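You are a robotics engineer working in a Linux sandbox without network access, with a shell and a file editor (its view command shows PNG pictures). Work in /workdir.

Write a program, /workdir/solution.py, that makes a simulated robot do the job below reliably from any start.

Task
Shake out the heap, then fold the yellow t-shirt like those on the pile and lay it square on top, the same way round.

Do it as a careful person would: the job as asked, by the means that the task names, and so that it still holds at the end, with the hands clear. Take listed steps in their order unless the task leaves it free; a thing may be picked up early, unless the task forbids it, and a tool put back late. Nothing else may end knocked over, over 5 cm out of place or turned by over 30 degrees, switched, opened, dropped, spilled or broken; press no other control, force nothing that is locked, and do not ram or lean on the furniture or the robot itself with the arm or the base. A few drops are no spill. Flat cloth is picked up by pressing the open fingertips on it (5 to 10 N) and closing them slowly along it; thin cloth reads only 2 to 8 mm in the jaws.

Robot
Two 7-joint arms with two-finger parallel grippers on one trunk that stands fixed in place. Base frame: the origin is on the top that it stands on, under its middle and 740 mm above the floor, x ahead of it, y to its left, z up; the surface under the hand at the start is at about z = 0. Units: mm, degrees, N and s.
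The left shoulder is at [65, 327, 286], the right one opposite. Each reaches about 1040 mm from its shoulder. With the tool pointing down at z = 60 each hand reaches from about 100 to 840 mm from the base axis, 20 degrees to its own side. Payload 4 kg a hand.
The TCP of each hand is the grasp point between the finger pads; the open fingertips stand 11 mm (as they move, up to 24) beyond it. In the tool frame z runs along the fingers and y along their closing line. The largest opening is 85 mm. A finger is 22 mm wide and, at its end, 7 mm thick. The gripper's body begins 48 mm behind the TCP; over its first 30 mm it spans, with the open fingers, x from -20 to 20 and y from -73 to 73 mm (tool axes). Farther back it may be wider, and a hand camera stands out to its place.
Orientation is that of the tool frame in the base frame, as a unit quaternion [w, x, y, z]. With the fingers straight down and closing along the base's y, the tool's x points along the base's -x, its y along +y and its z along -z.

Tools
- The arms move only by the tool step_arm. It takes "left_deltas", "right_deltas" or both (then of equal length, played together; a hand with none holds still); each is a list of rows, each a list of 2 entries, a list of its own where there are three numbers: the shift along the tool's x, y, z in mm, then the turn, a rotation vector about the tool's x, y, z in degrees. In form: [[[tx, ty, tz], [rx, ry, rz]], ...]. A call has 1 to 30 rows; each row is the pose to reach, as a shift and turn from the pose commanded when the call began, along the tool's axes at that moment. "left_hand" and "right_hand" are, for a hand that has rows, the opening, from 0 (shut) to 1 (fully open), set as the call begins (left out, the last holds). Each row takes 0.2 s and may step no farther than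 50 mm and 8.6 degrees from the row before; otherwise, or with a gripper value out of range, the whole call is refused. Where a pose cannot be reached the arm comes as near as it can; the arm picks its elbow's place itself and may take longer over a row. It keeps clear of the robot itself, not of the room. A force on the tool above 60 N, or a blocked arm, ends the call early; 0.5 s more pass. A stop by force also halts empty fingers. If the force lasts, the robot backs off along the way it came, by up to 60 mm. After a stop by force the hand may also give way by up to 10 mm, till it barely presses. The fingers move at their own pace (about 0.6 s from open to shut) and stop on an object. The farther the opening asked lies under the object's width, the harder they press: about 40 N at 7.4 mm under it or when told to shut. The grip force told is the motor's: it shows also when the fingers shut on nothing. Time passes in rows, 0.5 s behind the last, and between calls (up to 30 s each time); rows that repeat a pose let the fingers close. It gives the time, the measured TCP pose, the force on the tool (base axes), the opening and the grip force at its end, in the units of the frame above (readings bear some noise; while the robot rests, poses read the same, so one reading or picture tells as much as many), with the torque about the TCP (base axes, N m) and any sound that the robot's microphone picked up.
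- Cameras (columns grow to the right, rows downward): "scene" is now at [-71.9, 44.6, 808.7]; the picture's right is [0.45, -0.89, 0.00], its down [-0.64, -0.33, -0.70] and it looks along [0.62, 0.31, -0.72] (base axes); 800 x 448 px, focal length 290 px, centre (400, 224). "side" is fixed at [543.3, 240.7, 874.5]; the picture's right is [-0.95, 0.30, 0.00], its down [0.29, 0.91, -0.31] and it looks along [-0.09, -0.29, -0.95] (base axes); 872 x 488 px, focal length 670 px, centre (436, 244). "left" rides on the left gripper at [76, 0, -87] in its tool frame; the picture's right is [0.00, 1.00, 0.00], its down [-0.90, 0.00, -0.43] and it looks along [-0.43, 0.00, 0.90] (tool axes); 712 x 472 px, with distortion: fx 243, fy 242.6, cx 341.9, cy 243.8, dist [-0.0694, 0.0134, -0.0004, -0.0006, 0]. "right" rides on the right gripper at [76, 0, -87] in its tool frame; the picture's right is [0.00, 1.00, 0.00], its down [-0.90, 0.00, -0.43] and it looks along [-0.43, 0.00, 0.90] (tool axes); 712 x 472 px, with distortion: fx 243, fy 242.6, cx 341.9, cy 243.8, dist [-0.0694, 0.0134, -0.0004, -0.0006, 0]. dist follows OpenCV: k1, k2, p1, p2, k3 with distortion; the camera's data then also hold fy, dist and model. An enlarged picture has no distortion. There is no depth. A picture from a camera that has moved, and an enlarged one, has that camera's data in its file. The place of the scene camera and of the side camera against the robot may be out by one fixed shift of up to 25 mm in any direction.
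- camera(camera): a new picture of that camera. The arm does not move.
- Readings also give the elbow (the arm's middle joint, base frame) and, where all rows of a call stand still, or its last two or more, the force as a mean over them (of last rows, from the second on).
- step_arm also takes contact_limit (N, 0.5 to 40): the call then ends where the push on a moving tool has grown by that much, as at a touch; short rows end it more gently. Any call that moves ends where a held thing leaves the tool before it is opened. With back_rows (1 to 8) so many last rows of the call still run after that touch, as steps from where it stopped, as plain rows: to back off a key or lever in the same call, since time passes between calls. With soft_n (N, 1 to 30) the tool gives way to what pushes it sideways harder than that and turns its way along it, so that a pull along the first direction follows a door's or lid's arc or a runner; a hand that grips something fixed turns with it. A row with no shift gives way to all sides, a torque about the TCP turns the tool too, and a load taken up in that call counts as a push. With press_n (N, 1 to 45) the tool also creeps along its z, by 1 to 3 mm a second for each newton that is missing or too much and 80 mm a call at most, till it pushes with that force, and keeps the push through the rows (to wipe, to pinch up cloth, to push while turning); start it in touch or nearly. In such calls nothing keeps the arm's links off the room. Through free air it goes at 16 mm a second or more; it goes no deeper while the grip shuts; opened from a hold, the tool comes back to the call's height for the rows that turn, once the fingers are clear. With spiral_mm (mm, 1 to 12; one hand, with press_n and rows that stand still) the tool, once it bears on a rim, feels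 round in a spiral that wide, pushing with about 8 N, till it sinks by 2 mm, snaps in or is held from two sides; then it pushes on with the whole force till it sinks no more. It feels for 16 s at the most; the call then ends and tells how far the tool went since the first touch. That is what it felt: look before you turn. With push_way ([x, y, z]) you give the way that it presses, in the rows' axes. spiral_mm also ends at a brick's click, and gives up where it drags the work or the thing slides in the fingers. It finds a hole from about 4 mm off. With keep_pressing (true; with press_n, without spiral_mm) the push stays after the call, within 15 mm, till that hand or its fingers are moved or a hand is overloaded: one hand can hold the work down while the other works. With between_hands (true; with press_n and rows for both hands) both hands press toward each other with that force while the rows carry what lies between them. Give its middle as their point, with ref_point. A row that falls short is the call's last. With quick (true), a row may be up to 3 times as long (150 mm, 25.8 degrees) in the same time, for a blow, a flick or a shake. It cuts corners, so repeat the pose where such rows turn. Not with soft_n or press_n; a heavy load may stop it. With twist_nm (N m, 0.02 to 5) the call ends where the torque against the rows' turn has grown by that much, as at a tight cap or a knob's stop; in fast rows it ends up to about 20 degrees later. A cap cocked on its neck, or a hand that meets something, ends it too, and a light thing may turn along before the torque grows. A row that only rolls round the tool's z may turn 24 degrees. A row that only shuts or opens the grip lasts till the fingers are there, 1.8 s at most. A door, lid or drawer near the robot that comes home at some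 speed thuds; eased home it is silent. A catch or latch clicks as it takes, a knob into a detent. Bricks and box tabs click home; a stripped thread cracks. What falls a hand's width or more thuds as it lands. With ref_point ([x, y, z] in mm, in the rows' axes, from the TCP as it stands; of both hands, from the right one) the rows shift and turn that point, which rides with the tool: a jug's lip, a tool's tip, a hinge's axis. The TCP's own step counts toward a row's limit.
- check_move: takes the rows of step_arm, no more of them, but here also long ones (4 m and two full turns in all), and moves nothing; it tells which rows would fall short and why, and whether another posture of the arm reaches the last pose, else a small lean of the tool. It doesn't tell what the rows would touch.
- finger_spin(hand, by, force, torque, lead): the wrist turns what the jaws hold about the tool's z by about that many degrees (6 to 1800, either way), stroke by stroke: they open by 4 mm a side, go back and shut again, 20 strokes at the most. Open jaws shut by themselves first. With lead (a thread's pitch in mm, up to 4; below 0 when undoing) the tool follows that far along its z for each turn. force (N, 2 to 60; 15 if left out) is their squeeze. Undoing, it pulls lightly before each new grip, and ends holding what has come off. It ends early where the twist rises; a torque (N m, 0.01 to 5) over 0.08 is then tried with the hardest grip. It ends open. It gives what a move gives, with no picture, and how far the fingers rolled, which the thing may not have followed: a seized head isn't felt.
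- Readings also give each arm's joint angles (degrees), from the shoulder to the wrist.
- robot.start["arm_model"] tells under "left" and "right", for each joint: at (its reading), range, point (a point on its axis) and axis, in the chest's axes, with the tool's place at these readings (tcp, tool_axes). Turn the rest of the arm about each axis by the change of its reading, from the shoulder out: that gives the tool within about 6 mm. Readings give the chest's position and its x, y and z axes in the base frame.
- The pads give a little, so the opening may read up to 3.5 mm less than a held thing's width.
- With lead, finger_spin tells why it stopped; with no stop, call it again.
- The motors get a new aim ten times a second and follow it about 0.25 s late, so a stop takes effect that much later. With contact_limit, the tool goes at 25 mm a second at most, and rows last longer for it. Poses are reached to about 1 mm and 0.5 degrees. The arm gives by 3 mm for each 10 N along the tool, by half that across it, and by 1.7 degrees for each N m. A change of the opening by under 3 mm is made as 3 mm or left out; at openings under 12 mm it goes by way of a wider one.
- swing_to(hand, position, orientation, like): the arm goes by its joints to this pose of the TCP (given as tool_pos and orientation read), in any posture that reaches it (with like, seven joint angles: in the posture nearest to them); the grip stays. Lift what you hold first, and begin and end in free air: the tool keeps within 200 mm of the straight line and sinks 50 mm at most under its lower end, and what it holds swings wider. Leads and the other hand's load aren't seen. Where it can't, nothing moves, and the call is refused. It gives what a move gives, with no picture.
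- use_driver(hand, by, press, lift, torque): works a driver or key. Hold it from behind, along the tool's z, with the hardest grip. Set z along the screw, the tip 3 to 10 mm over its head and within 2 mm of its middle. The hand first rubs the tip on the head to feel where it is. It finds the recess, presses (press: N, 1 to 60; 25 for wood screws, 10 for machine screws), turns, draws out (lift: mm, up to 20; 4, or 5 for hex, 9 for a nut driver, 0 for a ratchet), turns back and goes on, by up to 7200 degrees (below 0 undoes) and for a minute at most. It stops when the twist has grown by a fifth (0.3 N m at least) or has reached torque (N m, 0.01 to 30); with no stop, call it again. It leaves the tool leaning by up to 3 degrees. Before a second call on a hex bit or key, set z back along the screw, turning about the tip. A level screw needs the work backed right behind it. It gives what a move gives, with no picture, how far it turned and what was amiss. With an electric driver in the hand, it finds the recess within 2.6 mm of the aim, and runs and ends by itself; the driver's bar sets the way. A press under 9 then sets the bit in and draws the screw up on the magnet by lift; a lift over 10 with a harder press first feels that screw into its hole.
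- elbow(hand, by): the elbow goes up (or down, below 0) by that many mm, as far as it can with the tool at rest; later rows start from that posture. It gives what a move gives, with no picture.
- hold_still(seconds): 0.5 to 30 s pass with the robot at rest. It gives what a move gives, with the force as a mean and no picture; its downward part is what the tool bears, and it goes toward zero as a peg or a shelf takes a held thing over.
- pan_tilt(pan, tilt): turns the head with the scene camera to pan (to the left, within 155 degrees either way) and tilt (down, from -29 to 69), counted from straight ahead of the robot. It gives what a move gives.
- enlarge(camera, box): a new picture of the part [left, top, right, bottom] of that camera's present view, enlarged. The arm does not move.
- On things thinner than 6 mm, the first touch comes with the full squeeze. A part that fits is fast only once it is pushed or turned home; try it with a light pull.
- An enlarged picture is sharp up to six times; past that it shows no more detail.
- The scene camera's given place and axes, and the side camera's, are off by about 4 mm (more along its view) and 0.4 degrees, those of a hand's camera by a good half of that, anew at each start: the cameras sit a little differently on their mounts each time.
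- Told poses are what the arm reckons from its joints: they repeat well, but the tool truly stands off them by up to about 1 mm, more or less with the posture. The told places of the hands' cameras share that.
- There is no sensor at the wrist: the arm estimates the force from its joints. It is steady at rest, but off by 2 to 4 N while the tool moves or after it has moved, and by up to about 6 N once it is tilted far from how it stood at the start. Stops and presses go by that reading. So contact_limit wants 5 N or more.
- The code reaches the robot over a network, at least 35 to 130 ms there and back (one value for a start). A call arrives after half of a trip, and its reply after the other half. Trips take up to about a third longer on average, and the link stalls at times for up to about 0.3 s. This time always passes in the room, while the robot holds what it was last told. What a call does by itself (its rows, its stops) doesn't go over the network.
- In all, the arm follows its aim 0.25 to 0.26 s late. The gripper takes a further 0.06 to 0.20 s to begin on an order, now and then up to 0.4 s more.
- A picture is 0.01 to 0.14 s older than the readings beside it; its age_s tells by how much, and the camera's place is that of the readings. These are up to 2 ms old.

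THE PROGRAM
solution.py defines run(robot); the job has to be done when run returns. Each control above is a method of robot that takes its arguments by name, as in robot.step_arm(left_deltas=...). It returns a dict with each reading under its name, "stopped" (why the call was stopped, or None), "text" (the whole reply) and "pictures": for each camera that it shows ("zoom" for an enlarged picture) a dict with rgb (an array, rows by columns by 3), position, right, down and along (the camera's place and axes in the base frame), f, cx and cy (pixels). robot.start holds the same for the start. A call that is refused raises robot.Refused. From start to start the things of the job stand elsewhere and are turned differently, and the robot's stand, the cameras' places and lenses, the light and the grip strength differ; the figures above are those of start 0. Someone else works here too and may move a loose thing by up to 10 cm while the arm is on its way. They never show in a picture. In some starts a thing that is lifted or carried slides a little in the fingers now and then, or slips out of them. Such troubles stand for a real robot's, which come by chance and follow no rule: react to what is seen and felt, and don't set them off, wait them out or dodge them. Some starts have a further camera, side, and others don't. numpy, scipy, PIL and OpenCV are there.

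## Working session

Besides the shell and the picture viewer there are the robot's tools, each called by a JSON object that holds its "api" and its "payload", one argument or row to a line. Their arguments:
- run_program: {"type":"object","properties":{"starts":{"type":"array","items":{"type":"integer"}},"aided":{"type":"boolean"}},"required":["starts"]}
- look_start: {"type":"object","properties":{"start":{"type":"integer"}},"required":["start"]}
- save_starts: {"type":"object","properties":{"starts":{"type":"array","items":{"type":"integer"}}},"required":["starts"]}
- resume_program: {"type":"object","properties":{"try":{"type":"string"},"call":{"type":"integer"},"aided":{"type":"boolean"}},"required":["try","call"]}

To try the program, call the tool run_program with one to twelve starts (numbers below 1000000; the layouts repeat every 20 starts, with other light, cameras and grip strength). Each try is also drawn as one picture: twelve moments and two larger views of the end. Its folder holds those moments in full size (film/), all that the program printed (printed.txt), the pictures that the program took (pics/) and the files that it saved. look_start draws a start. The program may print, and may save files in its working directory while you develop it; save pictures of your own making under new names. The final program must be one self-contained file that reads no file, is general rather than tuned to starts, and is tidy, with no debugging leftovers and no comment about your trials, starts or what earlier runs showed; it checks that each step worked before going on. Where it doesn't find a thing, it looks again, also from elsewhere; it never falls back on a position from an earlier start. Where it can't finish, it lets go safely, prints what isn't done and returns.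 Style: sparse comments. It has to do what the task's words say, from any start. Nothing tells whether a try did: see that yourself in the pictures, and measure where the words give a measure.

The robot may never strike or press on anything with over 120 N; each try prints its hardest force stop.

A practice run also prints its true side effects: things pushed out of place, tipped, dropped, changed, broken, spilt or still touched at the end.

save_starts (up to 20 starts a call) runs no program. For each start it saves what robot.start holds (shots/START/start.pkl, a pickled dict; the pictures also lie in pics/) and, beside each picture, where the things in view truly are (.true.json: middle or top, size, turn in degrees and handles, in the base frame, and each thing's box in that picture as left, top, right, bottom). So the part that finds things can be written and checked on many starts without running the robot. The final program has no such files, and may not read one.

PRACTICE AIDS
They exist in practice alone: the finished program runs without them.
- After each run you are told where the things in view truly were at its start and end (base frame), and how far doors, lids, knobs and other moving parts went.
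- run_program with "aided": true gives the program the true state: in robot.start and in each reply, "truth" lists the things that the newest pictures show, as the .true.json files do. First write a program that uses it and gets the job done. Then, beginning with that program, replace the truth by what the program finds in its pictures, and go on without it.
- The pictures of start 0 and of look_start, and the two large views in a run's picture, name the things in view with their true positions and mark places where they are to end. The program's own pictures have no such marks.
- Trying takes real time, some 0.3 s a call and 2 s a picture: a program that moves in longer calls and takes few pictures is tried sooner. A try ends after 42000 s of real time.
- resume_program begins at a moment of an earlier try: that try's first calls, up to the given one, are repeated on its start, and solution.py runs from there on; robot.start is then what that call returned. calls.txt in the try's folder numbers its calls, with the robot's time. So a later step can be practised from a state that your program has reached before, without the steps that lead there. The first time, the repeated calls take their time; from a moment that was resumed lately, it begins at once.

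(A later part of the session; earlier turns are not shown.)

```bash
cd /workdir && ls && wc -l src/*.py && cat build.sh && cat src/head.py src/devlog.py
```

```text
build.sh
exp.sh
old
pics
runs
shots
solution.py
src
start0
tools
v
   36 src/devlog.py
   13 src/e2.py
   96 src/e3.py
   21 src/e4.py
   30 src/expbase.py
   39 src/head.py
  512 src/job.py
   83 src/lib0.py
  171 src/motion.py
  160 src/room.py
  193 src/shirt.py
  147 src/vision.py
   33 src/xh.py
   33 src/xh2.py
   42 src/xk.py
 1609 total
#!/bin/sh
# dev build by default; "final" strips the #DEV lines
cd /workdir/src
if [ "$1" = final ]; then cat head.py vision.py motion.py room.py shirt.py job.py | grep -v '#DEV' > ../solution.py
else cat head.py devlog.py vision.py motion.py room.py shirt.py job.py > ../solution.py; fi
import collections
import itertools

import cv2
import numpy as np
from scipy import ndimage as ndi, optimize, stats
from scipy.spatial.transform import Rotation as Rot

UP = np.array([0.0, 0.0, 1.0])


def vec(*parts):
    return np.hstack(parts).astype(float)


def norm(v):
    return np.linalg.norm(v, axis=-1)


def unit(v):
    return np.asarray(v, float) / (norm(v) + 1e-9)


def way(degrees):
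    return np.array([np.cos(np.radians(degrees)), np.sin(np.radians(degrees))])


def bearing(v):
    return np.degrees(np.arctan2(v[1], v[0]))


def across(v):
    return np.array([-v[1], v[0]])


def wrap(degrees, span=360.0):
    return (degrees + span / 2) % span - span / 2


import time, pickle, sys, traceback
np.set_printoptions(precision=0, suppress=True, linewidth=200)
LOGFILE = None; SNAP = True
def log(*a):
    global LOGFILE
    LOGFILE = LOGFILE or open('log.txt', 'w')
    print(*a, file=LOGFILE, flush=True)
class Logged:
    def __init__(s, robot):
        s.r = robot; s.start = robot.start; s.Refused = robot.Refused; s.t0 = time.time(); s.n = 0; s.truth = None; s.all = robot.start.get('truth')
        s.keep(robot.start)
    def keep(s, r):
        T = [t for t in r.get('truth') or [] if 'own_corners' in t]
        if T: s.truth = T[0]
        return bool(T)
    def __getattr__(s, name):
        def call(**kw):
            L = getattr(s.r, name)(**kw); s.n += 1
            who = [f.name for f in traceback.extract_stack()[:-1] if f.name[0] not in '<_' and f.name not in ('move', 'picture', 'call', 'run', 'swing', 'go')][-2:]
            if name in ('camera', 'enlarge'):
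                if s.keep(L): log(f"  #{s.n} {name} {kw['camera']} truth", np.array(s.truth['own_corners']).astype(int).tolist(), np.array(s.truth['neck']).astype(int).tolist(), s.truth['lies_open'], s.truth['top_z'], 'C', np.array(s.truth['corners']).astype(int).tolist())
                else: log(f"  #{s.n} {name} {kw['camera']}")
            elif name == 'check_move': log(f"  #{s.n} check", {k: v for k, v in L.items() if k != 'pictures'})
            elif 'time' in L:
                ex = [l for l in L['text'].split('\n') if not l.startswith(('left_', 'right_', 'chest', 'head', 'time', 'left joints', 'right joints'))]
                n = len(kw.get('left_deltas') or kw.get('right_deltas') or [])
                hs = [h for h in ('left', 'right') if h + '_deltas' in kw or kw.get('hand') == h]
                log(f"  #{s.n} t={L['time']} {'/'.join(who)} {name if name != 'step_arm' else n}", *[f"{h[0].upper()}{vec(L[h+'_tool_pos'])} F{vec(L[h+'_ft_force'])} w{L[h+'_grip_width']} q{vec(L[h+'_joint angles'])}" for h in hs], 'STOP ' + str(L['stopped']) if L['stopped'] else '', 'NOTE ' + str(ex) if ex else '')
                if SNAP and name == 'step_arm' and (who[-1] in ('hang', 'lay', 'turn_over', 'stack', 'take_tail') and n > 4 or who[-1] == 'pinch' and n == 1 and 'press_n' not in kw and not any(k.endswith('_hand') for k in kw)):
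                    for c in ['scene'] + (hs if who[-1] in ('pinch', 'turn_over', 'stack') and who[0] in ('take_edge', 'stack', 'spread_by_hem', 'fold_first_side', 'fold_second_side', 'fold_in_half', 'work') and len(hs) == 2 else []): s.camera(camera=c)
            return L
        return call
DUMPS = [0]
def dump(sight):
    im = np.dstack([sight.known * 90 + sight.ink * 160, sight.known * 90 + sight.cloth * 120 - sight.ink * 200, sight.known * 90 + sight.cloth * 160 - sight.ink * 200]).clip(0, 255).astype(np.uint8)
    DUMPS[0] += 1; cv2.imwrite(f'sight{DUMPS[0]:02d}.png', np.ascontiguousarray(im[::-1, ::-1].transpose(1, 0, 2))); log('   sight', DUMPS[0], sight.grid.centre)
```

```bash
cd /workdir && cat src/job.py
```

```text
# ---------------------------------------------------------------- the job

OPENING = 38.0  # of the jaws, for a pinch
PLEAT = OPENING / 2  # cloth that a pinch takes up on either side
SIDE_CREASE = 112.0  # from the shirt's middle line
ALONG_CREASE = 190.0, 20.0  # where the collar end's hand and the other one hold the halved shirt
# The hands' way over the pile that doubles both sides under: toward the held side, and above the pile's top.
TUCK = (70, 385), (-130, 235), (-118, 185), (-20, 100), (58, 36), (88, 20)
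# Parts of the shirt, and how much it matters that they lie on the free table.
PARTS = [(vec(side * x, y), weight) for side in (1, -1) for x, y, weight in (
    (0, 0, .5), (0, 120, .5), (0, 240, .5), (0, 460, .3), (176, 0, 1), (176, 120, 1), (176, 240, 1), (260, 350, .3), (150, 430, .4))]
PATIENCE = 700.0  # seconds
PATIENCE = 330.0  #DEV


class Stuck(Exception):
    pass


class Folder:
    def __init__(self, robot):
        self.arms = Arms(robot)
        self.room = None
        self.gripping = set()
        self.over_pile = False
        self.misfolds = 0

    # ---- looking

    def survey(self):
        arms = self.arms
        for hand in HANDS:
            arms.swing(hand, arms.plain(hand, arms.shoulder[hand][:2] + (270, 0), 420))
        arms.now = arms.robot.pan_tilt(pan=0, tilt=55)
        pics = [arms.picture('scene')]
        for x, y in ((330, 300), (640, 200), (400, 520), (450, 130)):
            arms.move({LEFT: arms.viewpoint(LEFT, vec(x, y), 450), RIGHT: arms.viewpoint(RIGHT, vec(x, -y), 450)}, step=100)
            pics += [arms.picture(hand) for hand in HANDS]
            if len(pics) >= 5:
                self.room = Room(find_table(pics), arms)
                pile = find_pile(pics, self.room.inside)
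                if pile is not None:
                    self.note_pile(pile)
                    return pics
        raise Stuck('the pile was not found')

    def note_pile(self, pile):
        self.room.put_pile(pile)
        self.plans = {}
        log('pile', pile.frame.origin, round(bearing(pile.frame.y)), pile.size, pile.height, 'table', self.room.offsets, bearing(self.room.normals[0]))  #DEV

    def view(self, centre, apart=130):
        self.arms.move({h: self.arms.viewpoint(h, centre + (0, apart * s)) for h, s in zip(HANDS, (1, -1))},
                       step=100, grip={h: 85 for h in HANDS})
        pics = [self.arms.picture(hand) for hand in HANDS]
        self.watch_pile(pics)
        return pics

    def look(self, centre, z=3):
        sight = Sight(self.view(centre), self.room, centre, z)
        dump(sight)  #DEV
        if len(sight.points) < 1500:
            raise Lost('the shirt is not where it was laid')
        return sight

    def search(self):
        """The loose shirt anywhere on the table."""
        for x, y in ((480, 0), (480, 330), (400, -380), (680, 0), (250, 0)):
            sight = Sight(self.view(vec(x, y), 170), self.room, (x, y), 15, 560)
            if len(sight.points) > 1000:
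                return self.look(sight.points.mean(0), 10)
        raise Stuck('the shirt is not on the table')

    def watch_pile(self, pics):
        """Finds the pile anew if bare table shows where it stood."""
        pile = self.room.pile
        grid = Grid(pile.frame.origin, 170, 4)
        top = pile.distance(grid.xy) < -12
        views = [look_down(pic, grid, pile.height) for pic in pics]
        bare = [(top & seen & ~solid(yellow(rgb), 1)).sum() / top.sum() for rgb, seen in views if seen[top].mean() > .6]
        if bare and min(bare) > .06:
            self.measure_pile()

    def view_pile(self):
        """Pictures from above two opposite edges of the pile."""
        arms, frame = self.arms, self.room.pile.frame
        near = min(HANDS, key=lambda h: norm(frame.origin - self.room.bases[h]))
        pics = []
        for aside in (-110, 110):
            target = frame.origin + aside * way(arms.heading(near, frame.origin) + 90)
            arms.move({near: arms.viewpoint(near, target, 340), OTHER[near]: self.rest(OTHER[near])}, step=100, grip={near: 85})
            pics.append(arms.picture(near))
        return pics

    def measure_pile(self):
        old = self.room.pile
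        pile = find_pile(self.view_pile(), self.room.inside, old)
        log('pile now', *([pile.frame.origin, round(bearing(pile.frame.y), 1), pile.size, pile.height] if pile else []))  #DEV
        if pile is not None and np.abs(pile.size - old.size).max() < 25:
            if norm(pile.frame.origin - old.frame.origin) > 20:
                self.note_pile(pile)
            self.room.pile = pile

    # ---- gripping

    def rest(self, hand):
        return self.arms.plain(hand, self.room.bases[hand] + way(30 if hand == LEFT else -30) * 300, 380)

    def go(self, *ways, **options):
        """A move that keeps above the pile and makes sure that the cloth is still held."""
        arms, fine, at = self.arms, [], dict(self.arms.pose)
        for goal in ways:
            path = [{h: at[h] + (p - at[h]) * k for h, p in goal.items()} for k in np.linspace(0, 1, 13)[1:]]
            low = [w for w in path if any(p[2] < self.room.floor(p[:2]) for p in w.values())]
            fine += [{h: pose(p, max(p[2], self.room.floor(p[:2])), p[3], p[4:]) for h, p in w.items()} for w in low[::2] + [goal]]
            at.update(goal)
        arrived = arms.move(*fine, **options)
        held = {h for h in self.gripping if arms.width(h) > 1}
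        if held != self.gripping:
            self.gripping = held
            raise Lost('the cloth slipped out')
        if not arrived and 'contact_limit' not in options:
            raise Lost('a hand did not get there')

    def wrist(self, hand, yaws, xy, turn=0.0, later=None):
        """Of these yaws, the one that leaves the wrist most room here and, turned, at a later place; and the room lacking."""
        now = self.arms.heading(hand, xy)
        then = now if later is None else self.arms.heading(hand, later)
        yaws = [now + wrap(yaw - now) + k for yaw in yaws for k in (0, -360, 360)]
        yaw = min(yaws, key=lambda y: max(abs(y - now) + 10, abs(y + turn - then)))
        return np.clip(yaw, now - WRIST_PLAY, now + WRIST_PLAY), max(abs(yaw - now), abs(yaw + turn - then), WRIST_PLAY) - WRIST_PLAY

    def stance(self, hand, xy, yaws, turn=0.0, later=None):
        """The pose for a pinch with both fingertips level."""
        heading, (yaw, _) = self.arms.heading(hand, xy), self.wrist(hand, yaws, xy, turn, later)
        for share in np.linspace(0, 1, 7):
            p = pose(xy, 0, yaw + share * wrap(heading - yaw, 180))
            lean = self.arms.reaching_lean(hand, p, along=p[3], limit=14 + 36 * share)
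            if lean is not None:
                return pose(xy, 0, p[3], lean)
        return pose(xy, 0, heading)

    def pinch(self, spots, inward, thickness=3.0, opening=OPENING):
        """Presses the open fingertips on the cloth and shuts them; a hand that misses tries farther inward."""
        arms = self.arms
        for _ in range(3):
            self.go({h: pose(p, max(85 + thickness, .6 * arms.pose[h][2]), p[3], p[4:]) for h, p in spots.items()},
                    step=100, grip={h: opening for h in spots})
            if min(self.room.pile.distance(p[:2]) for p in spots.values()) < 50:
                self.go({h: arms.at(h, z=max(self.room.pile.height + 25, thickness + 10)) for h in spots})
                self.go({h: arms.at(h, z=thickness + 1) for h in spots}, contact_limit=10)
            else:
                self.go({h: arms.at(h, z=thickness + 14) for h in spots}, {h: arms.at(h, z=thickness + 1) for h in spots})
            arms.move(*[{h: arms.at(h) for h in spots}] * 2, press_n=7)
            arms.move(*[{h: arms.at(h, z=arms.tip(h)[2]) for h in spots}] * 3, press_n=7, grip={h: 0 for h in spots})
            arms.move({h: arms.at(h, z=arms.tip(h)[2] + 6) for h in spots})
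            self.gripping |= {h for h in spots if arms.width(h) > 1}
            spots = {h: pose(p[:2] + inward[h] * 8, 0, p[3], p[4:]) for h, p in spots.items() if h not in self.gripping}
            if not spots:
                return
            self.go({h: arms.at(h, z=arms.pose[h][2] + 50) for h in spots})
        raise Lost('the cloth could not be pinched')

    def release(self, hands=HANDS, slide=0, opening=36, rise=3):
        """Opens the jaws; a slide then unrolls the edge that they held."""
        arms = self.arms
        self.gripping -= set(hands)
        arms.move(grip={h: opening for h in hands})
        slid = {h: arms.at(h, arms.pose[h][:2] + slide, arms.pose[h][2] + rise) for h in hands}
        self.go(slid, {h: pose(p, p[2] + 90, p[3], p[4:]) for h, p in slid.items()})

    def span(self):
        return norm(self.arms.pose[LEFT][:2] - self.arms.pose[RIGHT][:2])

    def line(self):
        return unit(self.arms.pose[LEFT][:2] - self.arms.pose[RIGHT][:2])

    def middle(self):
        return (self.arms.pose[LEFT][:2] + self.arms.pose[RIGHT][:2]) / 2

    def pair(self, centre, z, span, turn=0.0):
        """Poses of both hands on a level line, turned with it from the present one."""
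        line = way(bearing(self.line()) + turn)
        return {h: pose(centre + s * line * span / 2, z, self.arms.pose[h][3] + turn) for h, s in zip(HANDS, (1, -1))}

    def carry(self, centre, z, span, line):
        """Lifts what both hands hold, and takes it to this place and line."""
        start, first = self.middle(), self.span()
        turn = wrap(bearing(line) - 90) - wrap(bearing(self.line()) - 90)
        shares = zip((0, .2, .4, .6, .8, 1), (.35, .65, .85, 1, 1, 1))
        self.go(*[self.pair(start + (centre - start) * k, z * up, first + (span - first) * k, turn * k) for k, up in shares], step=70)

    # ---- from a heap to an open shirt

    def take_heap(self, xy):
        """Looks again from nearer, and takes the top of the heap."""
        arms, hand = self.arms, min(HANDS, key=lambda h: self.room.cost(('low', h), xy) + 3 * (h == LEFT))
        self.go({hand: arms.viewpoint(hand, xy, 330), OTHER[hand]: self.rest(OTHER[hand])}, step=100)
        pics = [arms.picture(hand)]
        self.watch_pile(pics)
        sight = Sight(pics, self.room, xy, 35, 300)
        if len(sight.points) < 1000:
            raise Lost('the heap is not where it was')
        xy = sight.points.mean(0)
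        self.go({hand: arms.plain(hand, xy, 170)}, step=100)
        for z in (62, 30):
            self.go({hand: arms.plain(hand, xy, z)}, grip={hand: 60})
            arms.move(grip={hand: 0})
            arms.move({hand: arms.at(hand, z=z + 40)})
            if arms.width(hand) > 1:
                self.gripping.add(hand)
                return
            arms.move(grip={hand: 60})
        raise Lost('the heap could not be taken')

    def take_corner(self, sight, corners=()):
        """Pinches one of these corners, or else the end that sticks out most; tells whether it was an end."""
        middle = sight.points.mean(0)
        ends = [(hold.place, hold.inward, -2.0) for hold in corners]
        ends += [sight.end(sight.points[np.argmax(sight.points @ way(a))]) for a in range(0, 360, 15)]
        options = [(self.room.cost(('pinch', h), spot) + blunt - norm(spot - middle) / 40, h, spot, inward)
                   for spot, inward, blunt in ends for h in HANDS]
        cost, hand, spot, inward = min(options, key=lambda o: o[0])
        if cost > 15:
            depth = ndi.distance_transform_edt(sight.cloth)[sight.cloth] * sight.grid.res
            costs = {h: self.room.cost(('pinch', h), sight.points) + short(depth, 35) for h in HANDS}
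            hand = min(HANDS, key=lambda h: costs[h].min())
            spot = sight.points[costs[hand].argmin()]
        self.go({OTHER[hand]: self.rest(OTHER[hand])}, step=100)
        self.pinch({hand: self.stance(hand, spot, bearing(inward) + vec(0, 180))}, {hand: inward}, thickness=8, opening=46)
        return cost <= 15

    def take_off_pile(self):
        arms, pile = self.arms, self.room.pile
        hand = min(HANDS, key=lambda h: self.room.cost(('low', h), pile.frame.origin))
        self.go({hand: arms.at(hand, z=max(arms.pose[hand][2], 300)), OTHER[hand]: self.rest(OTHER[hand])}, step=100)
        spot = self.stance(hand, pile.frame.origin, [arms.heading(hand, pile.frame.origin)])
        self.pinch({hand: spot}, {hand: pile.frame.x * 3}, thickness=pile.height + 20, opening=46)

    def take_tail(self, top):
        """Lifts the shirt to this height and draws it out on the table; the other hand pinches the end that hung lowest."""
        arms, room, (hand,) = self.arms, self.room, self.gripping
        free, low = OTHER[hand], top * .27
        travel = top - low + 20

        def needs(line):
            spots = [(('high', hand), line(0, 0), 1), (('low', hand), line(0, travel), .5)]
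            spots += [(('pinch', free), line(0, y), 1) for y in (50, 160)]
            spots += [('flat', line(x, y), .3) for x in (-110, 0, 110) for y in (30, travel / 3, travel * 2 / 3, travel)]
            return crossing(line.y * (travel - 150) * (1 if hand == LEFT else -1)), spots

        line = room.place(needs, [1])[1]
        yaws = bearing(line.y) + vec(0, 180)
        self.go({hand: arms.at(hand, z=max(arms.pose[hand][2], top * .45)), free: self.rest(free)},
                {hand: pose(line(0, 0), top, self.wrist(hand, yaws, line(0, 0), later=line(0, travel))[0])}, step=70, grip={free: 85})
        self.go({hand: arms.at(hand, line(0, travel), low)})
        self.go({free: arms.viewpoint(free, line(0, 70), 260)}, step=100)
        sight = Sight([arms.picture(free)], room, line(0, 100), 6, 300)
        dump(sight)  #DEV
        points = sight.points[line.local(sight.points)[:, 1] < travel - 120]
        if len(points) < 100:
            raise Lost('no end of the shirt lies within reach')
        spot, inward, _ = sight.end(points[np.argmax(norm(points - line(0, travel)))])
        if room.cost(('pinch', free), spot) > 25:
            raise Lost('no end of the shirt lies within reach')
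        self.pinch({free: self.stance(free, spot, yaws)}, {free: inward}, thickness=5, opening=46)

    def stretch(self, z):
        """Draws the held edge taut; gives the span at which it hangs straight."""
        self.go(self.pair(self.middle(), z, 590), step=25, contact_limit=6)
        return min(self.span() - 14 - .25 * max(self.span() - 430, 0), 530)

    def shake(self, z, span, size):
        centre, flick = self.middle(), across(self.line()) * size
        up, down = self.pair(centre + flick, z + 1.2 * size, span - 10), self.pair(centre - flick, z - size / 3, span - 10)
        self.go(up, down, down, up, up, down, down, up, up, self.pair(centre, z, span), step=140)

    def spread(self, lay, depth, span=None, shake=45):
        """Shakes the held shirt out and draws it down along the frame's -x, so that it trails flat; gives the span."""
        z = depth + 45
        self.carry(lay(depth * .6, 0), z, span or self.span() - 20, lay.y)
        if span is None:
            self.shake(z, self.stretch(z), shake)
            span = self.stretch(z)
        elif shake:
            self.shake(z, span, shake)
        log('span', round(span))  #DEV
        self.go(self.pair(lay(depth + 50, 0), depth + 10, span), step=70)
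        slack = span - max(span - 400, 0) / 7
        self.go(self.pair(lay(25, 0), 22, slack), self.pair(lay(0, 0), 10, slack))
        self.release(slide=-lay.x * 42)
        return span

    def spread_by_ends(self):
        def needs(lay):
            spots = [('lie', lay(x, y), 1) for x, y in ((0, -250), (0, -125), (0, 0), (0, 125), (0, 250), (150, -170), (150, 0), (150, 170), (310, 0))]
            for hand, s in zip(HANDS, (1, -1)):
                spots += [(('low', hand), lay(-10, s * 255), 1), (('high', hand), lay(400, s * 255), 1), (('pinch', hand), lay(280, s * 120), .5),
                          (('pinch', hand), lay(0, s * 245), .15), ('lie', lay(330, s * 165), .5)]
            return crossing(lay.y * 400), spots

        cost, lay = self.room.place(needs)
        log('plan ends', round(cost, 1), lay.origin, round(bearing(lay.x)), lay.sense)  #DEV
        span = self.spread(lay, 350)
        return Shirt(self.look(lay(160, 0)), lay, span)

    def plan(self, left, right, sense, then):
        """Where to lay the shirt by these two points, so that one of the pairs in then can be taken next; and the cost."""
        key = str((left, right, sense, then))
        hung, span = hanging(left, right), norm(left - right)
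        depth = hung.local(OUTLINE)[:, 0].max()

        def needs(lay):
            def place(point):
                x, y = hung.local(point)
                return lay(abs(x) - PLEAT, y)

            pair = min(([place(p) for p in points] for points in then), key=lambda p: crossing(p[0] - p[1]))
            spots = [('lie', place(point), weight) for point, weight in PARTS]
            for hand, s, spot in zip(HANDS, (1, -1), pair):
                spots += [(('low', hand), lay(-15, s * span / 2), 1), (('high', hand), lay(depth + 50, s * span / 2), 1), (('pinch', hand), spot, 1)]
            return crossing(lay.y * span * .8) + crossing(pair[0] - pair[1]), spots

        if key not in self.plans:
            self.plans[key] = self.room.place(needs, [sense])
        return self.plans[key]

    def reach_cost(self, left, right):
        return self.room.cost(('pinch', LEFT), left) + self.room.cost(('pinch', RIGHT), right) + crossing(left - right)

    def take_pair(self, left, right, lay):
        """Pinches two holds, with the jaws across the line between them."""
        line, half = bearing(left.place - right.place), norm(left.point - right.point) / 2
        turn = wrap(bearing(lay.y) - 90) - wrap(line - 90)
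        holds = {LEFT: left, RIGHT: right}
        spots = {h: self.stance(h, holds[h].place, line + vec(0, 180), turn, lay(0, s * half)) for h, s in zip(HANDS, (1, -1))}
        self.pinch(spots, {h: holds[h].inward for h in HANDS}, *((3, OPENING) if left.flat and right.flat else (5, 44)))

    def best_pair(self, shirt, face_up):
        """The two holds by which the shirt is best laid again, the frame for that, and whether it will lie face up."""
        pairs, options = [], []
        for left, right in itertools.permutations(shirt.holds(), 2):
            hung = hanging(left.point, right.point)
            if norm(left.point - right.point) > 260 and all(single(hung, w) for w in WAIST):
                cost = self.reach_cost(left.place, right.place) + left.flaw + right.flaw + 15 * doubled(hung) + 10 * abs(hung.y[1])
                if cost < 45:
                    pairs.append((cost, left, right, hung))
        for cost, left, right, hung in sorted(pairs, key=lambda pair: pair[0])[:8]:
            far = max(HEM, SHOULDER, key=lambda p: hung.local(p * [0, 1])[0])
            for up, (a, b) in ((True, WAIST), (False, (far, far * [-1, 1]))):
                sense = hung.sense * shirt.frame.sense * (1 if up == face_up else -1)
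                more, lay = self.plan(left.point, right.point, sense, [(a, b), (b, a)])
                options.append((cost + more + (0 if up else 15), left, right, lay, up))
        options.sort(key=lambda o: o[0])
        log('   pairs', *[f'{o[0]:.1f}{o[1].point}{o[2].point}{o[4]:d}' for o in options[:5]])  #DEV
        return options[0][1:] if options and options[0][0] < 90 else None

    # ---- folding

    def collar_hand(self):
        return LEFT if self.room.pile.frame.y[1] > 0 else RIGHT

    def crease(self, frame, side, x, shift=0.0):
        """Both hands' places on a line along the frame's y, x to this side of its middle."""
        top = self.collar_hand()
        return {h: frame(0, y + shift) + across(frame.y) * side * x for h, y in zip((top, OTHER[top]), ALONG_CREASE)}

    def tuck_cost(self, side):
        ends = [self.crease(self.room.pile.frame, side, x, -MIDDLE / 2) for x in (TUCK[1][0], TUCK[-1][0] + 20)]
        return sum(.2 * self.room.cost(('high', h), ends[0][h]) + .3 * self.room.cost(('low', h), ends[1][h]) for h in HANDS) + 3 * (across(self.room.pile.frame.y)[0] * side > 0)

    def halve(self, shirt):
        """Takes the shirt up by its waist and lays it with the collar half on top; None if the hands cannot."""
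        frame = shirt.frame
        left, right = sorted(WAIST, key=lambda w: -frame.place(w)[1])
        level = Frame(vec(0, MIDDLE), vec(frame.sense, 0), vec(0, 1))
        plans = []
        for side in (1, -1):
            spots = self.crease(level, side * frame.sense, SIDE_CREASE)
            cost, lay = self.plan(left, right, hanging(left, right).sense * frame.sense, [(spots[LEFT], spots[RIGHT])])
            plans.append((cost + self.tuck_cost(side), lay))
        lay = min(plans, key=lambda plan: plan[0])[1]
        log('   halve', round(self.reach_cost(frame.place(left), frame.place(right)), 1), *[round(c, 1) for c, _ in plans])  #DEV
        if lay is None or self.reach_cost(frame.place(left), frame.place(right)) > 14:
            return None
        self.take_pair(*[Hold(w, frame.place(w), -np.sign(w[0]) * frame.x, True, 0) for w in (left, right)], lay)
        self.spread(lay, MIDDLE + 3, self.span(), shake=25 * (doubled(shirt.hung) > .05))
        return lay

    def halved(self, sight, lay):
        """The halved shirt's frame, with y from the crease to the collar, and its length; None unless it lies neatly."""
        frame = HALVED.match(sight.rim[::3], Frame(lay(-PLEAT, 0), -across(lay.x), lay.x))
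        local, edge, mark = frame.local(sight.points), frame.place(HALVED.edge), sight.print_near(frame.place(PRINT - (0, MIDDLE)))
        body = local[np.abs(local[:, 0]) < SIDE_CREASE]
        if mark is None or len(body) < 1000:
            return None
        first, last = np.percentile(body[:, 1], [.3, 99.7])
        astray = np.percentile(np.abs(HALVED.outside(frame.local(sight.rim))), [50, 80, 95])
        log('   halved', frame.origin, round(bearing(frame.y)), 'astray', astray, 'ends', round(first), round(last), 'mark', frame.local(mark), np.round([sight.traced(edge), sight.crossed(edge)], 2).tolist())  #DEV
        if sight.traced(edge) < .5 or sight.crossed(edge) > .25 or abs(frame.local(mark)[0]) > 15 or abs(last - first - MIDDLE - 5) > 18:
            return None
        return Frame(frame(0, first), frame.x, frame.y), last - first

    def stack(self, frame, length):
        """Takes both layers at one side's crease, and doubles both sides under as it lays the shirt on the pile."""
        arms, pile = self.arms, self.room.pile
        turn = wrap(bearing(pile.frame.y) - bearing(frame.y))
        options = []
        for side, facing in itertools.product((1, -1), (0, 180)):
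            starts = self.crease(frame, side, SIDE_CREASE)
            path = [(self.crease(pile.frame, side, x, -length / 2 - 1), pile.height + z) for x, z in TUCK]
            yaws, ends = [bearing(frame.y) + facing], path[-1][0]
            cost = self.reach_cost(starts[LEFT], starts[RIGHT]) + self.tuck_cost(side)
            cost += sum((self.wrist(h, yaws, starts[h], turn, ends[h])[1] / 8) ** 2 for h in HANDS)
            spots = {h: self.stance(h, starts[h], yaws, turn, ends[h]) for h in HANDS}
            options.append((cost, side, spots, [{h: pose(at[h], z, spots[h][3] + turn) for h in HANDS} for at, z in path]))
        options.sort(key=lambda o: o[0])
        log('   stack', *[f'{o[0]:.1f}/{o[1]}/{o[2][LEFT][3]:.0f}' for o in options])  #DEV
        for cost, side, spots, tuck in options:
            down, up = ({h: pose(p, z, p[3], p[4:]) for h, p in spots.items()} for z in (15, 400))
            if cost < 60 and arms.can(down, up, *tuck):
                break
        else:
            raise Lost('the hands cannot take the shirt to the pile')
        top = self.collar_hand()
        self.pinch(spots, {top: -frame.y, OTHER[top]: frame.y}, thickness=6)
        self.go(self.pair(self.middle() - across(frame.y) * side * 50, 250, self.span()), step=70)
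        start, z = self.middle(), tuck[0][LEFT][2]
        goal = (tuck[0][LEFT][:2] + tuck[0][RIGHT][:2]) / 2
        self.over_pile = True
        self.go(*[self.pair(start + (goal - start) * k, z + 5, self.span(), turn * k) for k in np.linspace(0, 1, 6)], *[tuck[0]] * 4, step=70)
        self.go(tuck[1], step=40)
        self.go(*tuck[2:], step=35)
        self.release(slide=across(pile.frame.y) * side * 30, opening=28, rise=1)

    def check_stack(self):
        pile = self.room.pile
        pics = self.view_pile()
        stack = find_pile(pics, self.room.inside, Pile(*pile.frame.origin, bearing(pile.frame.y), *pile.size, pile.height + 20))
        log('stack', *([pile.frame.local(stack.frame.origin), round(wrap(bearing(stack.frame.y) - bearing(pile.frame.y)), 1), stack.size, stack.height] if stack else []))  #DEV

    # ---- the whole job

    def shake_out(self, sight=None, corners=()):
        """Gets two far ends of the shirt into the hands, from whatever state, and lays it out by them."""
        at_end = False
        if len(self.gripping) == 2:
            self.release([LEFT])
        if not self.gripping:
            at_end = self.take_corner(sight or self.search(), corners)
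        if not at_end:
            (hand,) = self.gripping
            self.take_tail(400)
            self.release([hand])
        self.take_tail(620)
        return self.spread_by_ends()

    def advance(self, shirt, face_up):
        """One more step from the way the shirt lies; gives the way it lies then, or None once it is on the pile."""
        log('shirt fit', round(shirt.fit, 2), *shirt.grips, 'up', face_up, *[f'{h.point}{"" if h.flat else "e"}' for h in shirt.holds()])  #DEV
        if shirt.fit > .8 and shirt.waist_lies_clear() and face_up and (doubled(shirt.hung) < .05 or not self.misfolds):
            lay = self.halve(shirt)
            if lay is not None:
                self.measure_pile()
                sight = self.look(lay(100, 0), 6)
                neat = self.halved(sight, lay)
                if neat is not None:
                    return self.stack(*neat)
                self.misfolds += 1
                shirt = Shirt(sight, lay, 2 * WAIST[0, 0] + 30)
                return shirt, shirt.face_up(False)
        choice = self.best_pair(shirt, face_up) if shirt.fit > .8 else None
        if choice is None:
            shirt = self.shake_out(shirt.sight, [h for h in shirt.holds() if not h.flaw and shirt.fit > .8])
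            return shirt, shirt.face_up(False)
        left, right, lay, up = choice
        depth = hanging(left.point, right.point).local(OUTLINE)[:, 0].max()
        self.take_pair(left, right, lay)
        span = self.spread(lay, depth, self.span() if left.flat and right.flat else None)
        shirt = Shirt(self.look(lay(depth / 2, 0)), lay, span)
        return shirt, shirt.face_up(up and not face_up)

    def work(self):
        heap = Sight(self.survey()[1:], self.room, (450, 0), 35, 700).points
        while self.arms.now['time'] < PATIENCE:
            try:
                if len(heap) > 1000:
                    heap, centre = [], heap.mean(0)
                    self.take_heap(centre)
                if self.over_pile and not self.gripping:
                    self.over_pile = False
                    self.take_off_pile()
                self.over_pile = False
                shirt = self.shake_out()
                state = shirt, shirt.face_up(False)
                while state is not None and self.arms.now['time'] < PATIENCE:
                    state = self.advance(*state)
                if state is None:
                    return self.check_stack()
            except (Lost, self.arms.robot.Refused) as trouble:
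                log('LOST', trouble)  #DEV
        raise Stuck('the shirt is not folded and stacked')


def run(robot):
    robot = Logged(robot)  #DEV
    folder = Folder(robot)
    try:
        folder.work()
    except Stuck as trouble:
        print('Not done:', trouble)
    folder.go({h: folder.rest(h) for h in HANDS}, step=100)
```

```bash
cd /workdir && cat src/vision.py src/motion.py
```

```text
# ---------------------------------------------------------------- pictures

def project(pic, pts):
    d = np.asarray(pts, float) - pic['position']
    z = d @ pic['along']
    x, y = d @ pic['right'] / np.maximum(z, 1), d @ pic['down'] / np.maximum(z, 1)
    ok = z > 10
    if pic.get('dist') is not None:
        k1, k2, p1, p2, k3 = pic['dist']
        r = np.minimum(x * x + y * y, 5)
        ok &= r < 5
        s = 1 + r * (k1 + r * (k2 + r * k3))
        x, y = x * s + 2 * p1 * x * y + p2 * (r + 2 * x * x), y * s + p1 * (r + 2 * y * y) + 2 * p2 * x * y
    u, v = pic['cx'] + pic['f'] * x, pic['cy'] + pic.get('fy', pic['f']) * y
    return np.where(ok, u, -1e4), np.where(ok, v, -1e4)


def sample(pic, pts, image=None):
    """The picture's values at these places, and whether each is in view."""
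    image = pic['rgb'] if image is None else image
    u, v = project(pic, pts)
    seen = (u > 1) & (v > 1) & (u < image.shape[1] - 1) & (v < image.shape[0] - 1)
    u, v = (np.clip(c - .5, -9, 9999).astype(np.float32) for c in (u, v))
    return cv2.remap(image, u, v, cv2.INTER_LINEAR, borderMode=cv2.BORDER_REPLICATE), seen


class Grid:
    """A level raster: columns along the heading, rows along the heading plus 90 degrees."""

    def __init__(self, centre, half, res, heading=0.0):
        self.centre, self.res = np.array(centre[:2], float), res
        self.axes = np.array([way(heading), way(heading + 90)])
        self.n = int(half / res)
        k = np.arange(-self.n, self.n + 1)
        self.xy = self.place(np.stack(np.meshgrid(k, k), -1) + self.n)

    def place(self, cell):
        return self.centre + (np.asarray(cell, float) - self.n) * self.res @ self.axes

    def cell(self, xy):
        return (np.asarray(xy, float)[..., :2] - self.centre) @ self.axes.T / self.res + self.n

    def at(self, z):
        return np.dstack([self.xy, np.broadcast_to(z, self.xy.shape[:2])])

    def fill(self, polygon):
        mask = np.zeros(self.xy.shape[:2], np.uint8)
        return cv2.fillPoly(mask, [np.round(self.cell(polygon) * 8).astype(np.int32)], 1, shift=3) > 0


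def disc(radius):
    n = 2 * int(round(radius)) + 1
    return cv2.getStructuringElement(cv2.MORPH_ELLIPSE, (n, n))


def morph(mask, op, radius):
    return cv2.morphologyEx(mask.astype(np.uint8), op, disc(radius)) > 0


def hsv(rgb):
    return np.moveaxis(cv2.cvtColor(rgb.astype(np.float32) / 255, cv2.COLOR_RGB2HSV), -1, 0)


def yellow(rgb):
    hue, saturation, value = hsv(rgb)
    return (hue > 27) & (hue < 64) & (saturation > .4) & (value > .12)


def on_hand(pic):
    return pic.get('dist') is not None


def own_gripper(pic):
    """Pixels of a hand camera's picture that its gripper covers."""
    rows, cols = pic['rgb'].shape[:2]
    if not on_hand(pic):
        return np.zeros((rows, cols), bool)
    x, y = np.meshgrid((np.arange(cols) - pic['cx']) / pic['f'], (np.arange(rows) - pic['cy']) / pic['f'])
    fingers = (np.abs(x) > .28 - .25 * (y - .1)) & (np.abs(x) < .52 + 1.6 * (y - .1)) & (y > .08)
    return fingers | (y > .55)


def look_down(pic, grid, z):
    """The picture laid on a level at height z, and where it shows that level."""
    rgb, seen = sample(pic, grid.at(z))
    hidden, _ = sample(pic, grid.at(z), own_gripper(pic).astype(np.uint8))
    return rgb, seen & (hidden == 0)


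def find_table(pics):
    """The table's outline, as the outward normals of its four edges and their offsets."""
    grid = Grid((250, 0), 900, 4)
    near = norm(grid.xy - (220, 0)) < 220
    votes, slopes = [], []
    for pic in pics:
        rgb, seen = look_down(pic, grid, 0)
        seen &= ~morph(yellow(rgb), cv2.MORPH_DILATE, 4) & (norm(grid.xy - pic['position'][:2]) < 1.6 * pic['position'][2])
        if (near & seen).sum() < 300:
            continue
        log = np.log(pic['rgb'].astype(np.float32) + 10)
        grey = log.mean(2)
        grain = cv2.medianBlur(np.abs(cv2.GaussianBlur(grey, (0, 0), .7) - cv2.GaussianBlur(grey, (0, 0), 2)), 5)
        tone = np.dstack([cv2.GaussianBlur(log - grey[..., None], (0, 0), 1.2), grey * .1, np.minimum(grain, .02) * 3])
        tone = np.dstack([sample(pic, grid.at(0), tone[..., i].copy())[0] for i in range(5)])
        apart = norm(tone - np.median(tone[near & seen], axis=0))
        votes.append(np.where(seen, np.clip(2 - apart / .03, 0, 1), np.nan))
        if on_hand(pic):
            slopes.append((seen, np.gradient(ndi.gaussian_filter(tone[..., :4], (1, 1, 0)), axis=(1, 0))))
    known = np.isfinite(votes).any(0)
    places, top = grid.xy[known], np.nanmean(np.array(votes)[:, known], 0) - .6

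    def outline(heading):
        normals = np.array([way(heading + 90 * k) for k in range(4)])
        reach = places[::3] @ normals.T
        offsets, total = np.full(4, 200.0), 0
        for k in list(range(4)) * 3:
            within = np.delete(reach < offsets, k, 1).all(1)
            gain = np.cumsum(np.bincount(((reach[within, k] + 2000) / 4).astype(int), top[::3][within], 1000))
            offsets[k], total = (550 + gain[550:].argmax() + 1) * 4 - 2000, gain[550:].max()
        return total, heading, offsets

    def first_edge(heading, offsets, k):
        """The innermost straight step in tone that the hands' pictures share."""
        normals = np.array([way(heading + 90 * i) for i in range(4)])
        reach = grid.xy @ normals.T
        within = np.delete(reach < offsets - 20, k, 2).all(2) & (reach[..., k] > 200)
        steps = []
        for seen, (dx, dy) in slopes:
            line = (reach[within & seen, k] / 3).astype(int)
            slope = (dx * normals[k, 0] + dy * normals[k, 1])[within & seen]
            count = np.bincount(line, minlength=600)
            steps.append(np.where(count > 25, norm(np.stack([np.bincount(line, s, 600) for s in slope.T], 1)) / (count + 1), np.nan))
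        shared = np.isfinite(steps).sum(0) > 1
        step = np.zeros(600)
        step[shared] = np.exp(np.nanmean(np.log(np.array(steps)[:, shared] + 1e-4), 0))
        step[int(offsets[k] / 3) + 12:] = 0
        if step.max() < .003:
            return 0, offsets[k]
        first = np.argmax(step > max(.003, .5 * step.max()))
        return step.max(), (first + step[first:first + 6].argmax() + .5) * 3

    _, heading, offsets = max((outline(a) for a in np.arange(0, 90, 3.0)), key=lambda o: o[0])
    edges = {turn: np.array([first_edge(turn, offsets, k) for k in range(4)]) for turn in heading + np.arange(-3, 3.1, 1)}
    heading = max(edges, key=lambda turn: edges[turn][:, 0].sum())
    return np.array([way(heading + 90 * k) for k in range(4)]), edges[heading][:, 1]


# ---------------------------------------------------------------- arms

LEFT, RIGHT = HANDS = ('left', 'right')
OTHER = {LEFT: RIGHT, RIGHT: LEFT}
TIP = 24.0  # the shut fingertips stand this far beyond the TCP
WRIST_PLAY = 158.0


def pose(xy, z, yaw, lean=(0, 0)):
    """Place of the shut fingertips, bearing of the camera's side, and the fingers' lean as a level vector in degrees."""
    return vec(xy[:2], z, yaw, lean)


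def pointing(lean):
    angle = norm(lean)[..., None]
    return np.concatenate([np.radians(lean) * np.sinc(angle / 180), -np.cos(np.radians(angle))], -1)


class Arms:
    def __init__(self, robot):
        self.robot, self.now = robot, robot.start
        self.shoulder, self.links, self.pose = {}, {}, {}
        for hand in HANDS:
            model = robot.start['arm_model'][hand]
            joints = np.array(model['point']) + robot.start['chest position']
            self.shoulder[hand] = vec(joints[0][:2], joints[1][2])
            ends = np.vstack([joints[[1, 3, 5]], vec(model['tcp']) + robot.start['chest position']])
            self.links[hand] = norm(np.diff(ends, axis=0)) + [0, 0, TIP]
            self.pose[hand] = self.read_pose(hand, 0)

    def turn(self, hand):
        return Rot.from_quat(np.roll(self.now[hand + '_orientation'], -1))

    def tip(self, hand):
        return vec(self.now[hand + '_tool_pos']) + self.turn(hand).apply(UP * TIP)

    def width(self, hand):
        return self.now[hand + '_grip_width']

    def force(self, hand):
        return vec(self.now[hand + '_ft_force'])

    def read_pose(self, hand, near):
        fingers = self.turn(hand).apply(UP)
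        lean = unit(fingers[:2]) * np.degrees(np.arccos(np.clip(-fingers[2], -1, 1)))
        level = Rot.from_rotvec(vec(across(lean), 0), degrees=True) * self.turn(hand)
        return vec(self.tip(hand), near + wrap(bearing(level.apply([1, 0, 0])) - near), lean)

    def at(self, hand, xy=None, z=None, yaw=None, lean=None):
        """The hand's present pose with these parts changed."""
        p = self.pose[hand]
        return pose(*[old if new is None else new for old, new in zip((p[:2], p[2], p[3], p[4:]), (xy, z, yaw, lean))])

    def heading(self, hand, p):
        return bearing(vec(p)[:2] - self.shoulder[hand][:2])

    def plain(self, hand, xy, z):
        return pose(xy, z, self.heading(hand, xy))

    def bends(self, hand, p, lean):
        """Turn of the arm, then its shoulder, elbow and wrist angles, with the elbow uppermost."""
        upper, fore, tool = self.links[hand]
        fingers = pointing(lean)
        d = p[:3] - tool * fingers - self.shoulder[hand]
        r, z = norm(d[..., :2]), d[..., 2]
        elbow = np.arccos(np.clip((r * r + z * z - upper ** 2 - fore ** 2) / (2 * upper * fore), -1, 1))
        shoulder = np.arctan2(r, z) - np.arctan2(fore * np.sin(elbow), upper + fore * np.cos(elbow))
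        outward = (d[..., :2] * fingers[..., :2]).sum(-1) / r
        wrist = np.arccos(np.clip(outward * np.sin(shoulder + elbow) + fingers[..., 2] * np.cos(shoulder + elbow), -1, 1))
        return np.degrees([np.arctan2(d[..., 1], d[..., 0]), shoulder, elbow, wrist])

    def reaching_lean(self, hand, p, along=None, limit=100):
        """The lean nearest to the pose's own, changed along one bearing, with which the arm gets there."""
        heading = self.heading(hand, p)
        changes = np.arange(-limit, limit, .5)
        leans = p[4:] + changes[np.argsort(np.abs(changes)), None] * way(heading if along is None else along)
        turn, _, elbow, wrist = self.bends(hand, p, leans)
        good = (elbow > 28) & (elbow < 139) & (wrist < 106) & (np.abs(wrap(turn - heading)) < 60)
        return leans[good.argmax()] if good.any() else None

    def orientation(self, hand, p):
        lean = self.reaching_lean(hand, p)
        lean = p[4:] if lean is None else lean
        heading = self.heading(hand, p)
        yaw = np.clip(p[3], heading - WRIST_PLAY, heading + WRIST_PLAY)
        return Rot.from_rotvec(vec(-across(lean), 0), degrees=True) * Rot.from_euler('ZX', [yaw, 180], degrees=True)

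    def swing(self, hand, p):
        turn, shoulder, elbow, wrist = self.bends(hand, p, self.reaching_lean(hand, p))
        side = 1 if hand == RIGHT else -1
        like = vec(side * turn, shoulder, 0, elbow, 0, wrist, wrap(turn - p[3]))
        orientation = self.orientation(hand, p)
        self.now = self.robot.swing_to(hand=hand, position=(p[:3] - orientation.apply(UP * TIP)).tolist(),
                                       orientation=np.roll(orientation.as_quat(), 1).tolist(), like=like.tolist())
        self.pose[hand] = p

    def aimed(self, hand):
        """The TCP's commanded place and turn: a pressing tool stands back from its aim."""
        fingers = self.turn(hand).apply(UP)
        push = -self.force(hand) @ fingers
        return vec(self.now[hand + '_tool_pos']) + fingers * .3 * push * (push > 5), self.turn(hand)

    def rows(self, ways, step, twist):
        """Cuts a list of {hand: pose} into rows of TCP places and turns, no longer than step and twist."""
        hands = [h for h in HANDS if any(h in w for w in ways)]
        at = {h: self.pose[h] for h in hands}
        rows = [{h: self.aimed(h) for h in hands}]
        for goal in ways:
            goal = {h: goal.get(h, at[h]) for h in hands}
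            fine = [rows[-1]]
            n = int(max(np.abs(goal[h] - at[h]).max() for h in hands) / 12) + 1
            for k in np.arange(1, n + 1) / n:
                poses = {h: at[h] + (goal[h] - at[h]) * k for h in hands}
                turns = {h: self.orientation(h, p) for h, p in poses.items()}
                fine.append({h: (poses[h][:3] - turns[h].apply(UP * TIP), turns[h]) for h in hands})
            cost = np.cumsum([0] + [max(max(norm(b[h][0] - a[h][0]) / step,
                                            np.degrees((a[h][1].inv() * b[h][1]).magnitude()) / twist)
                                        for h in hands) + 1e-6 for a, b in zip(fine, fine[1:])])
            for c in np.linspace(0, cost[-1], int(np.ceil(cost[-1])) + 1)[1:]:
                i = min(np.searchsorted(cost, c), n)
                a, b, k = fine[i - 1], fine[i], (c - cost[i - 1]) / (cost[i] - cost[i - 1])
                rows.append({h: (a[h][0] + k * (b[h][0] - a[h][0]),
                                 a[h][1] * Rot.from_rotvec(k * (a[h][1].inv() * b[h][1]).as_rotvec())) for h in hands})
            at = goal
        return rows[1:], at

    def deltas(self, rows):
        call = {}
        for hand in rows[0]:
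            origin, turn = self.aimed(hand)
            call[hand + '_deltas'] = [[turn.inv().apply(r[hand][0] - origin).tolist(),
                                       (turn.inv() * r[hand][1]).as_rotvec(degrees=True).tolist()] for r in rows]
        return call

    def move(self, *ways, step=46, grip=None, **options):
        """Runs through the poses, with the openings (mm) set first; tells whether the hands got to the last."""
        grip = grip or {}
        ways = [{**{h: self.pose[h] for h in grip}, **(ways[0] if ways else {})}, *ways[1:]]
        if step > 48:
            options['quick'] = True
        rows, goal = self.rows(ways, step, 16 if step > 48 else 8)
        for first in range(0, len(rows), 30):
            part = rows[first:first + 30]
            self.now = self.robot.step_arm(**self.deltas(part), **{h + '_hand': w / 85 for h, w in grip.items()}, **options)
            if self.now['stopped'] or any(norm(self.aimed(h)[0] - part[-1][h][0]) > 8 for h in goal):
                break
        arrived = all(norm(self.tip(h) - goal[h][:3]) < 14 for h in goal)
        for hand, p in goal.items():
            self.pose[hand] = p if arrived else self.read_pose(hand, p[3])
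        return arrived

    def can(self, *ways):
        rows, _ = self.rows(ways, 140, 24)
        return 'short' not in self.robot.check_move(**self.deltas(rows[:30]))['text']

    def viewpoint(self, hand, target, z=400):
        """A pose from which the hand's camera has the target in the middle of its free view."""
        heading = self.heading(hand, target)
        for tilt in sorted(np.arange(-30, 60, 2.0), key=lambda t: abs(t - 6)):
            s, c = np.sin(np.radians(tilt)), np.cos(np.radians(tilt))
            back = 76 * c - 111 * s + (z + 76 * s + 111 * c) * np.tan(np.radians(tilt - 6))
            p = pose(target[:2] - way(heading) * back, z, heading, way(heading) * tilt)
            out = (p[:2] - self.shoulder[hand][:2]) @ way(heading)
            if out > 230 and self.reaching_lean(hand, p, limit=.5) is not None:
                return p
        return self.plain(hand, self.shoulder[hand][:2] + way(heading) * 300, z)

    def picture(self, camera):
        return self.robot.camera(camera=camera)['pictures'][camera]
```

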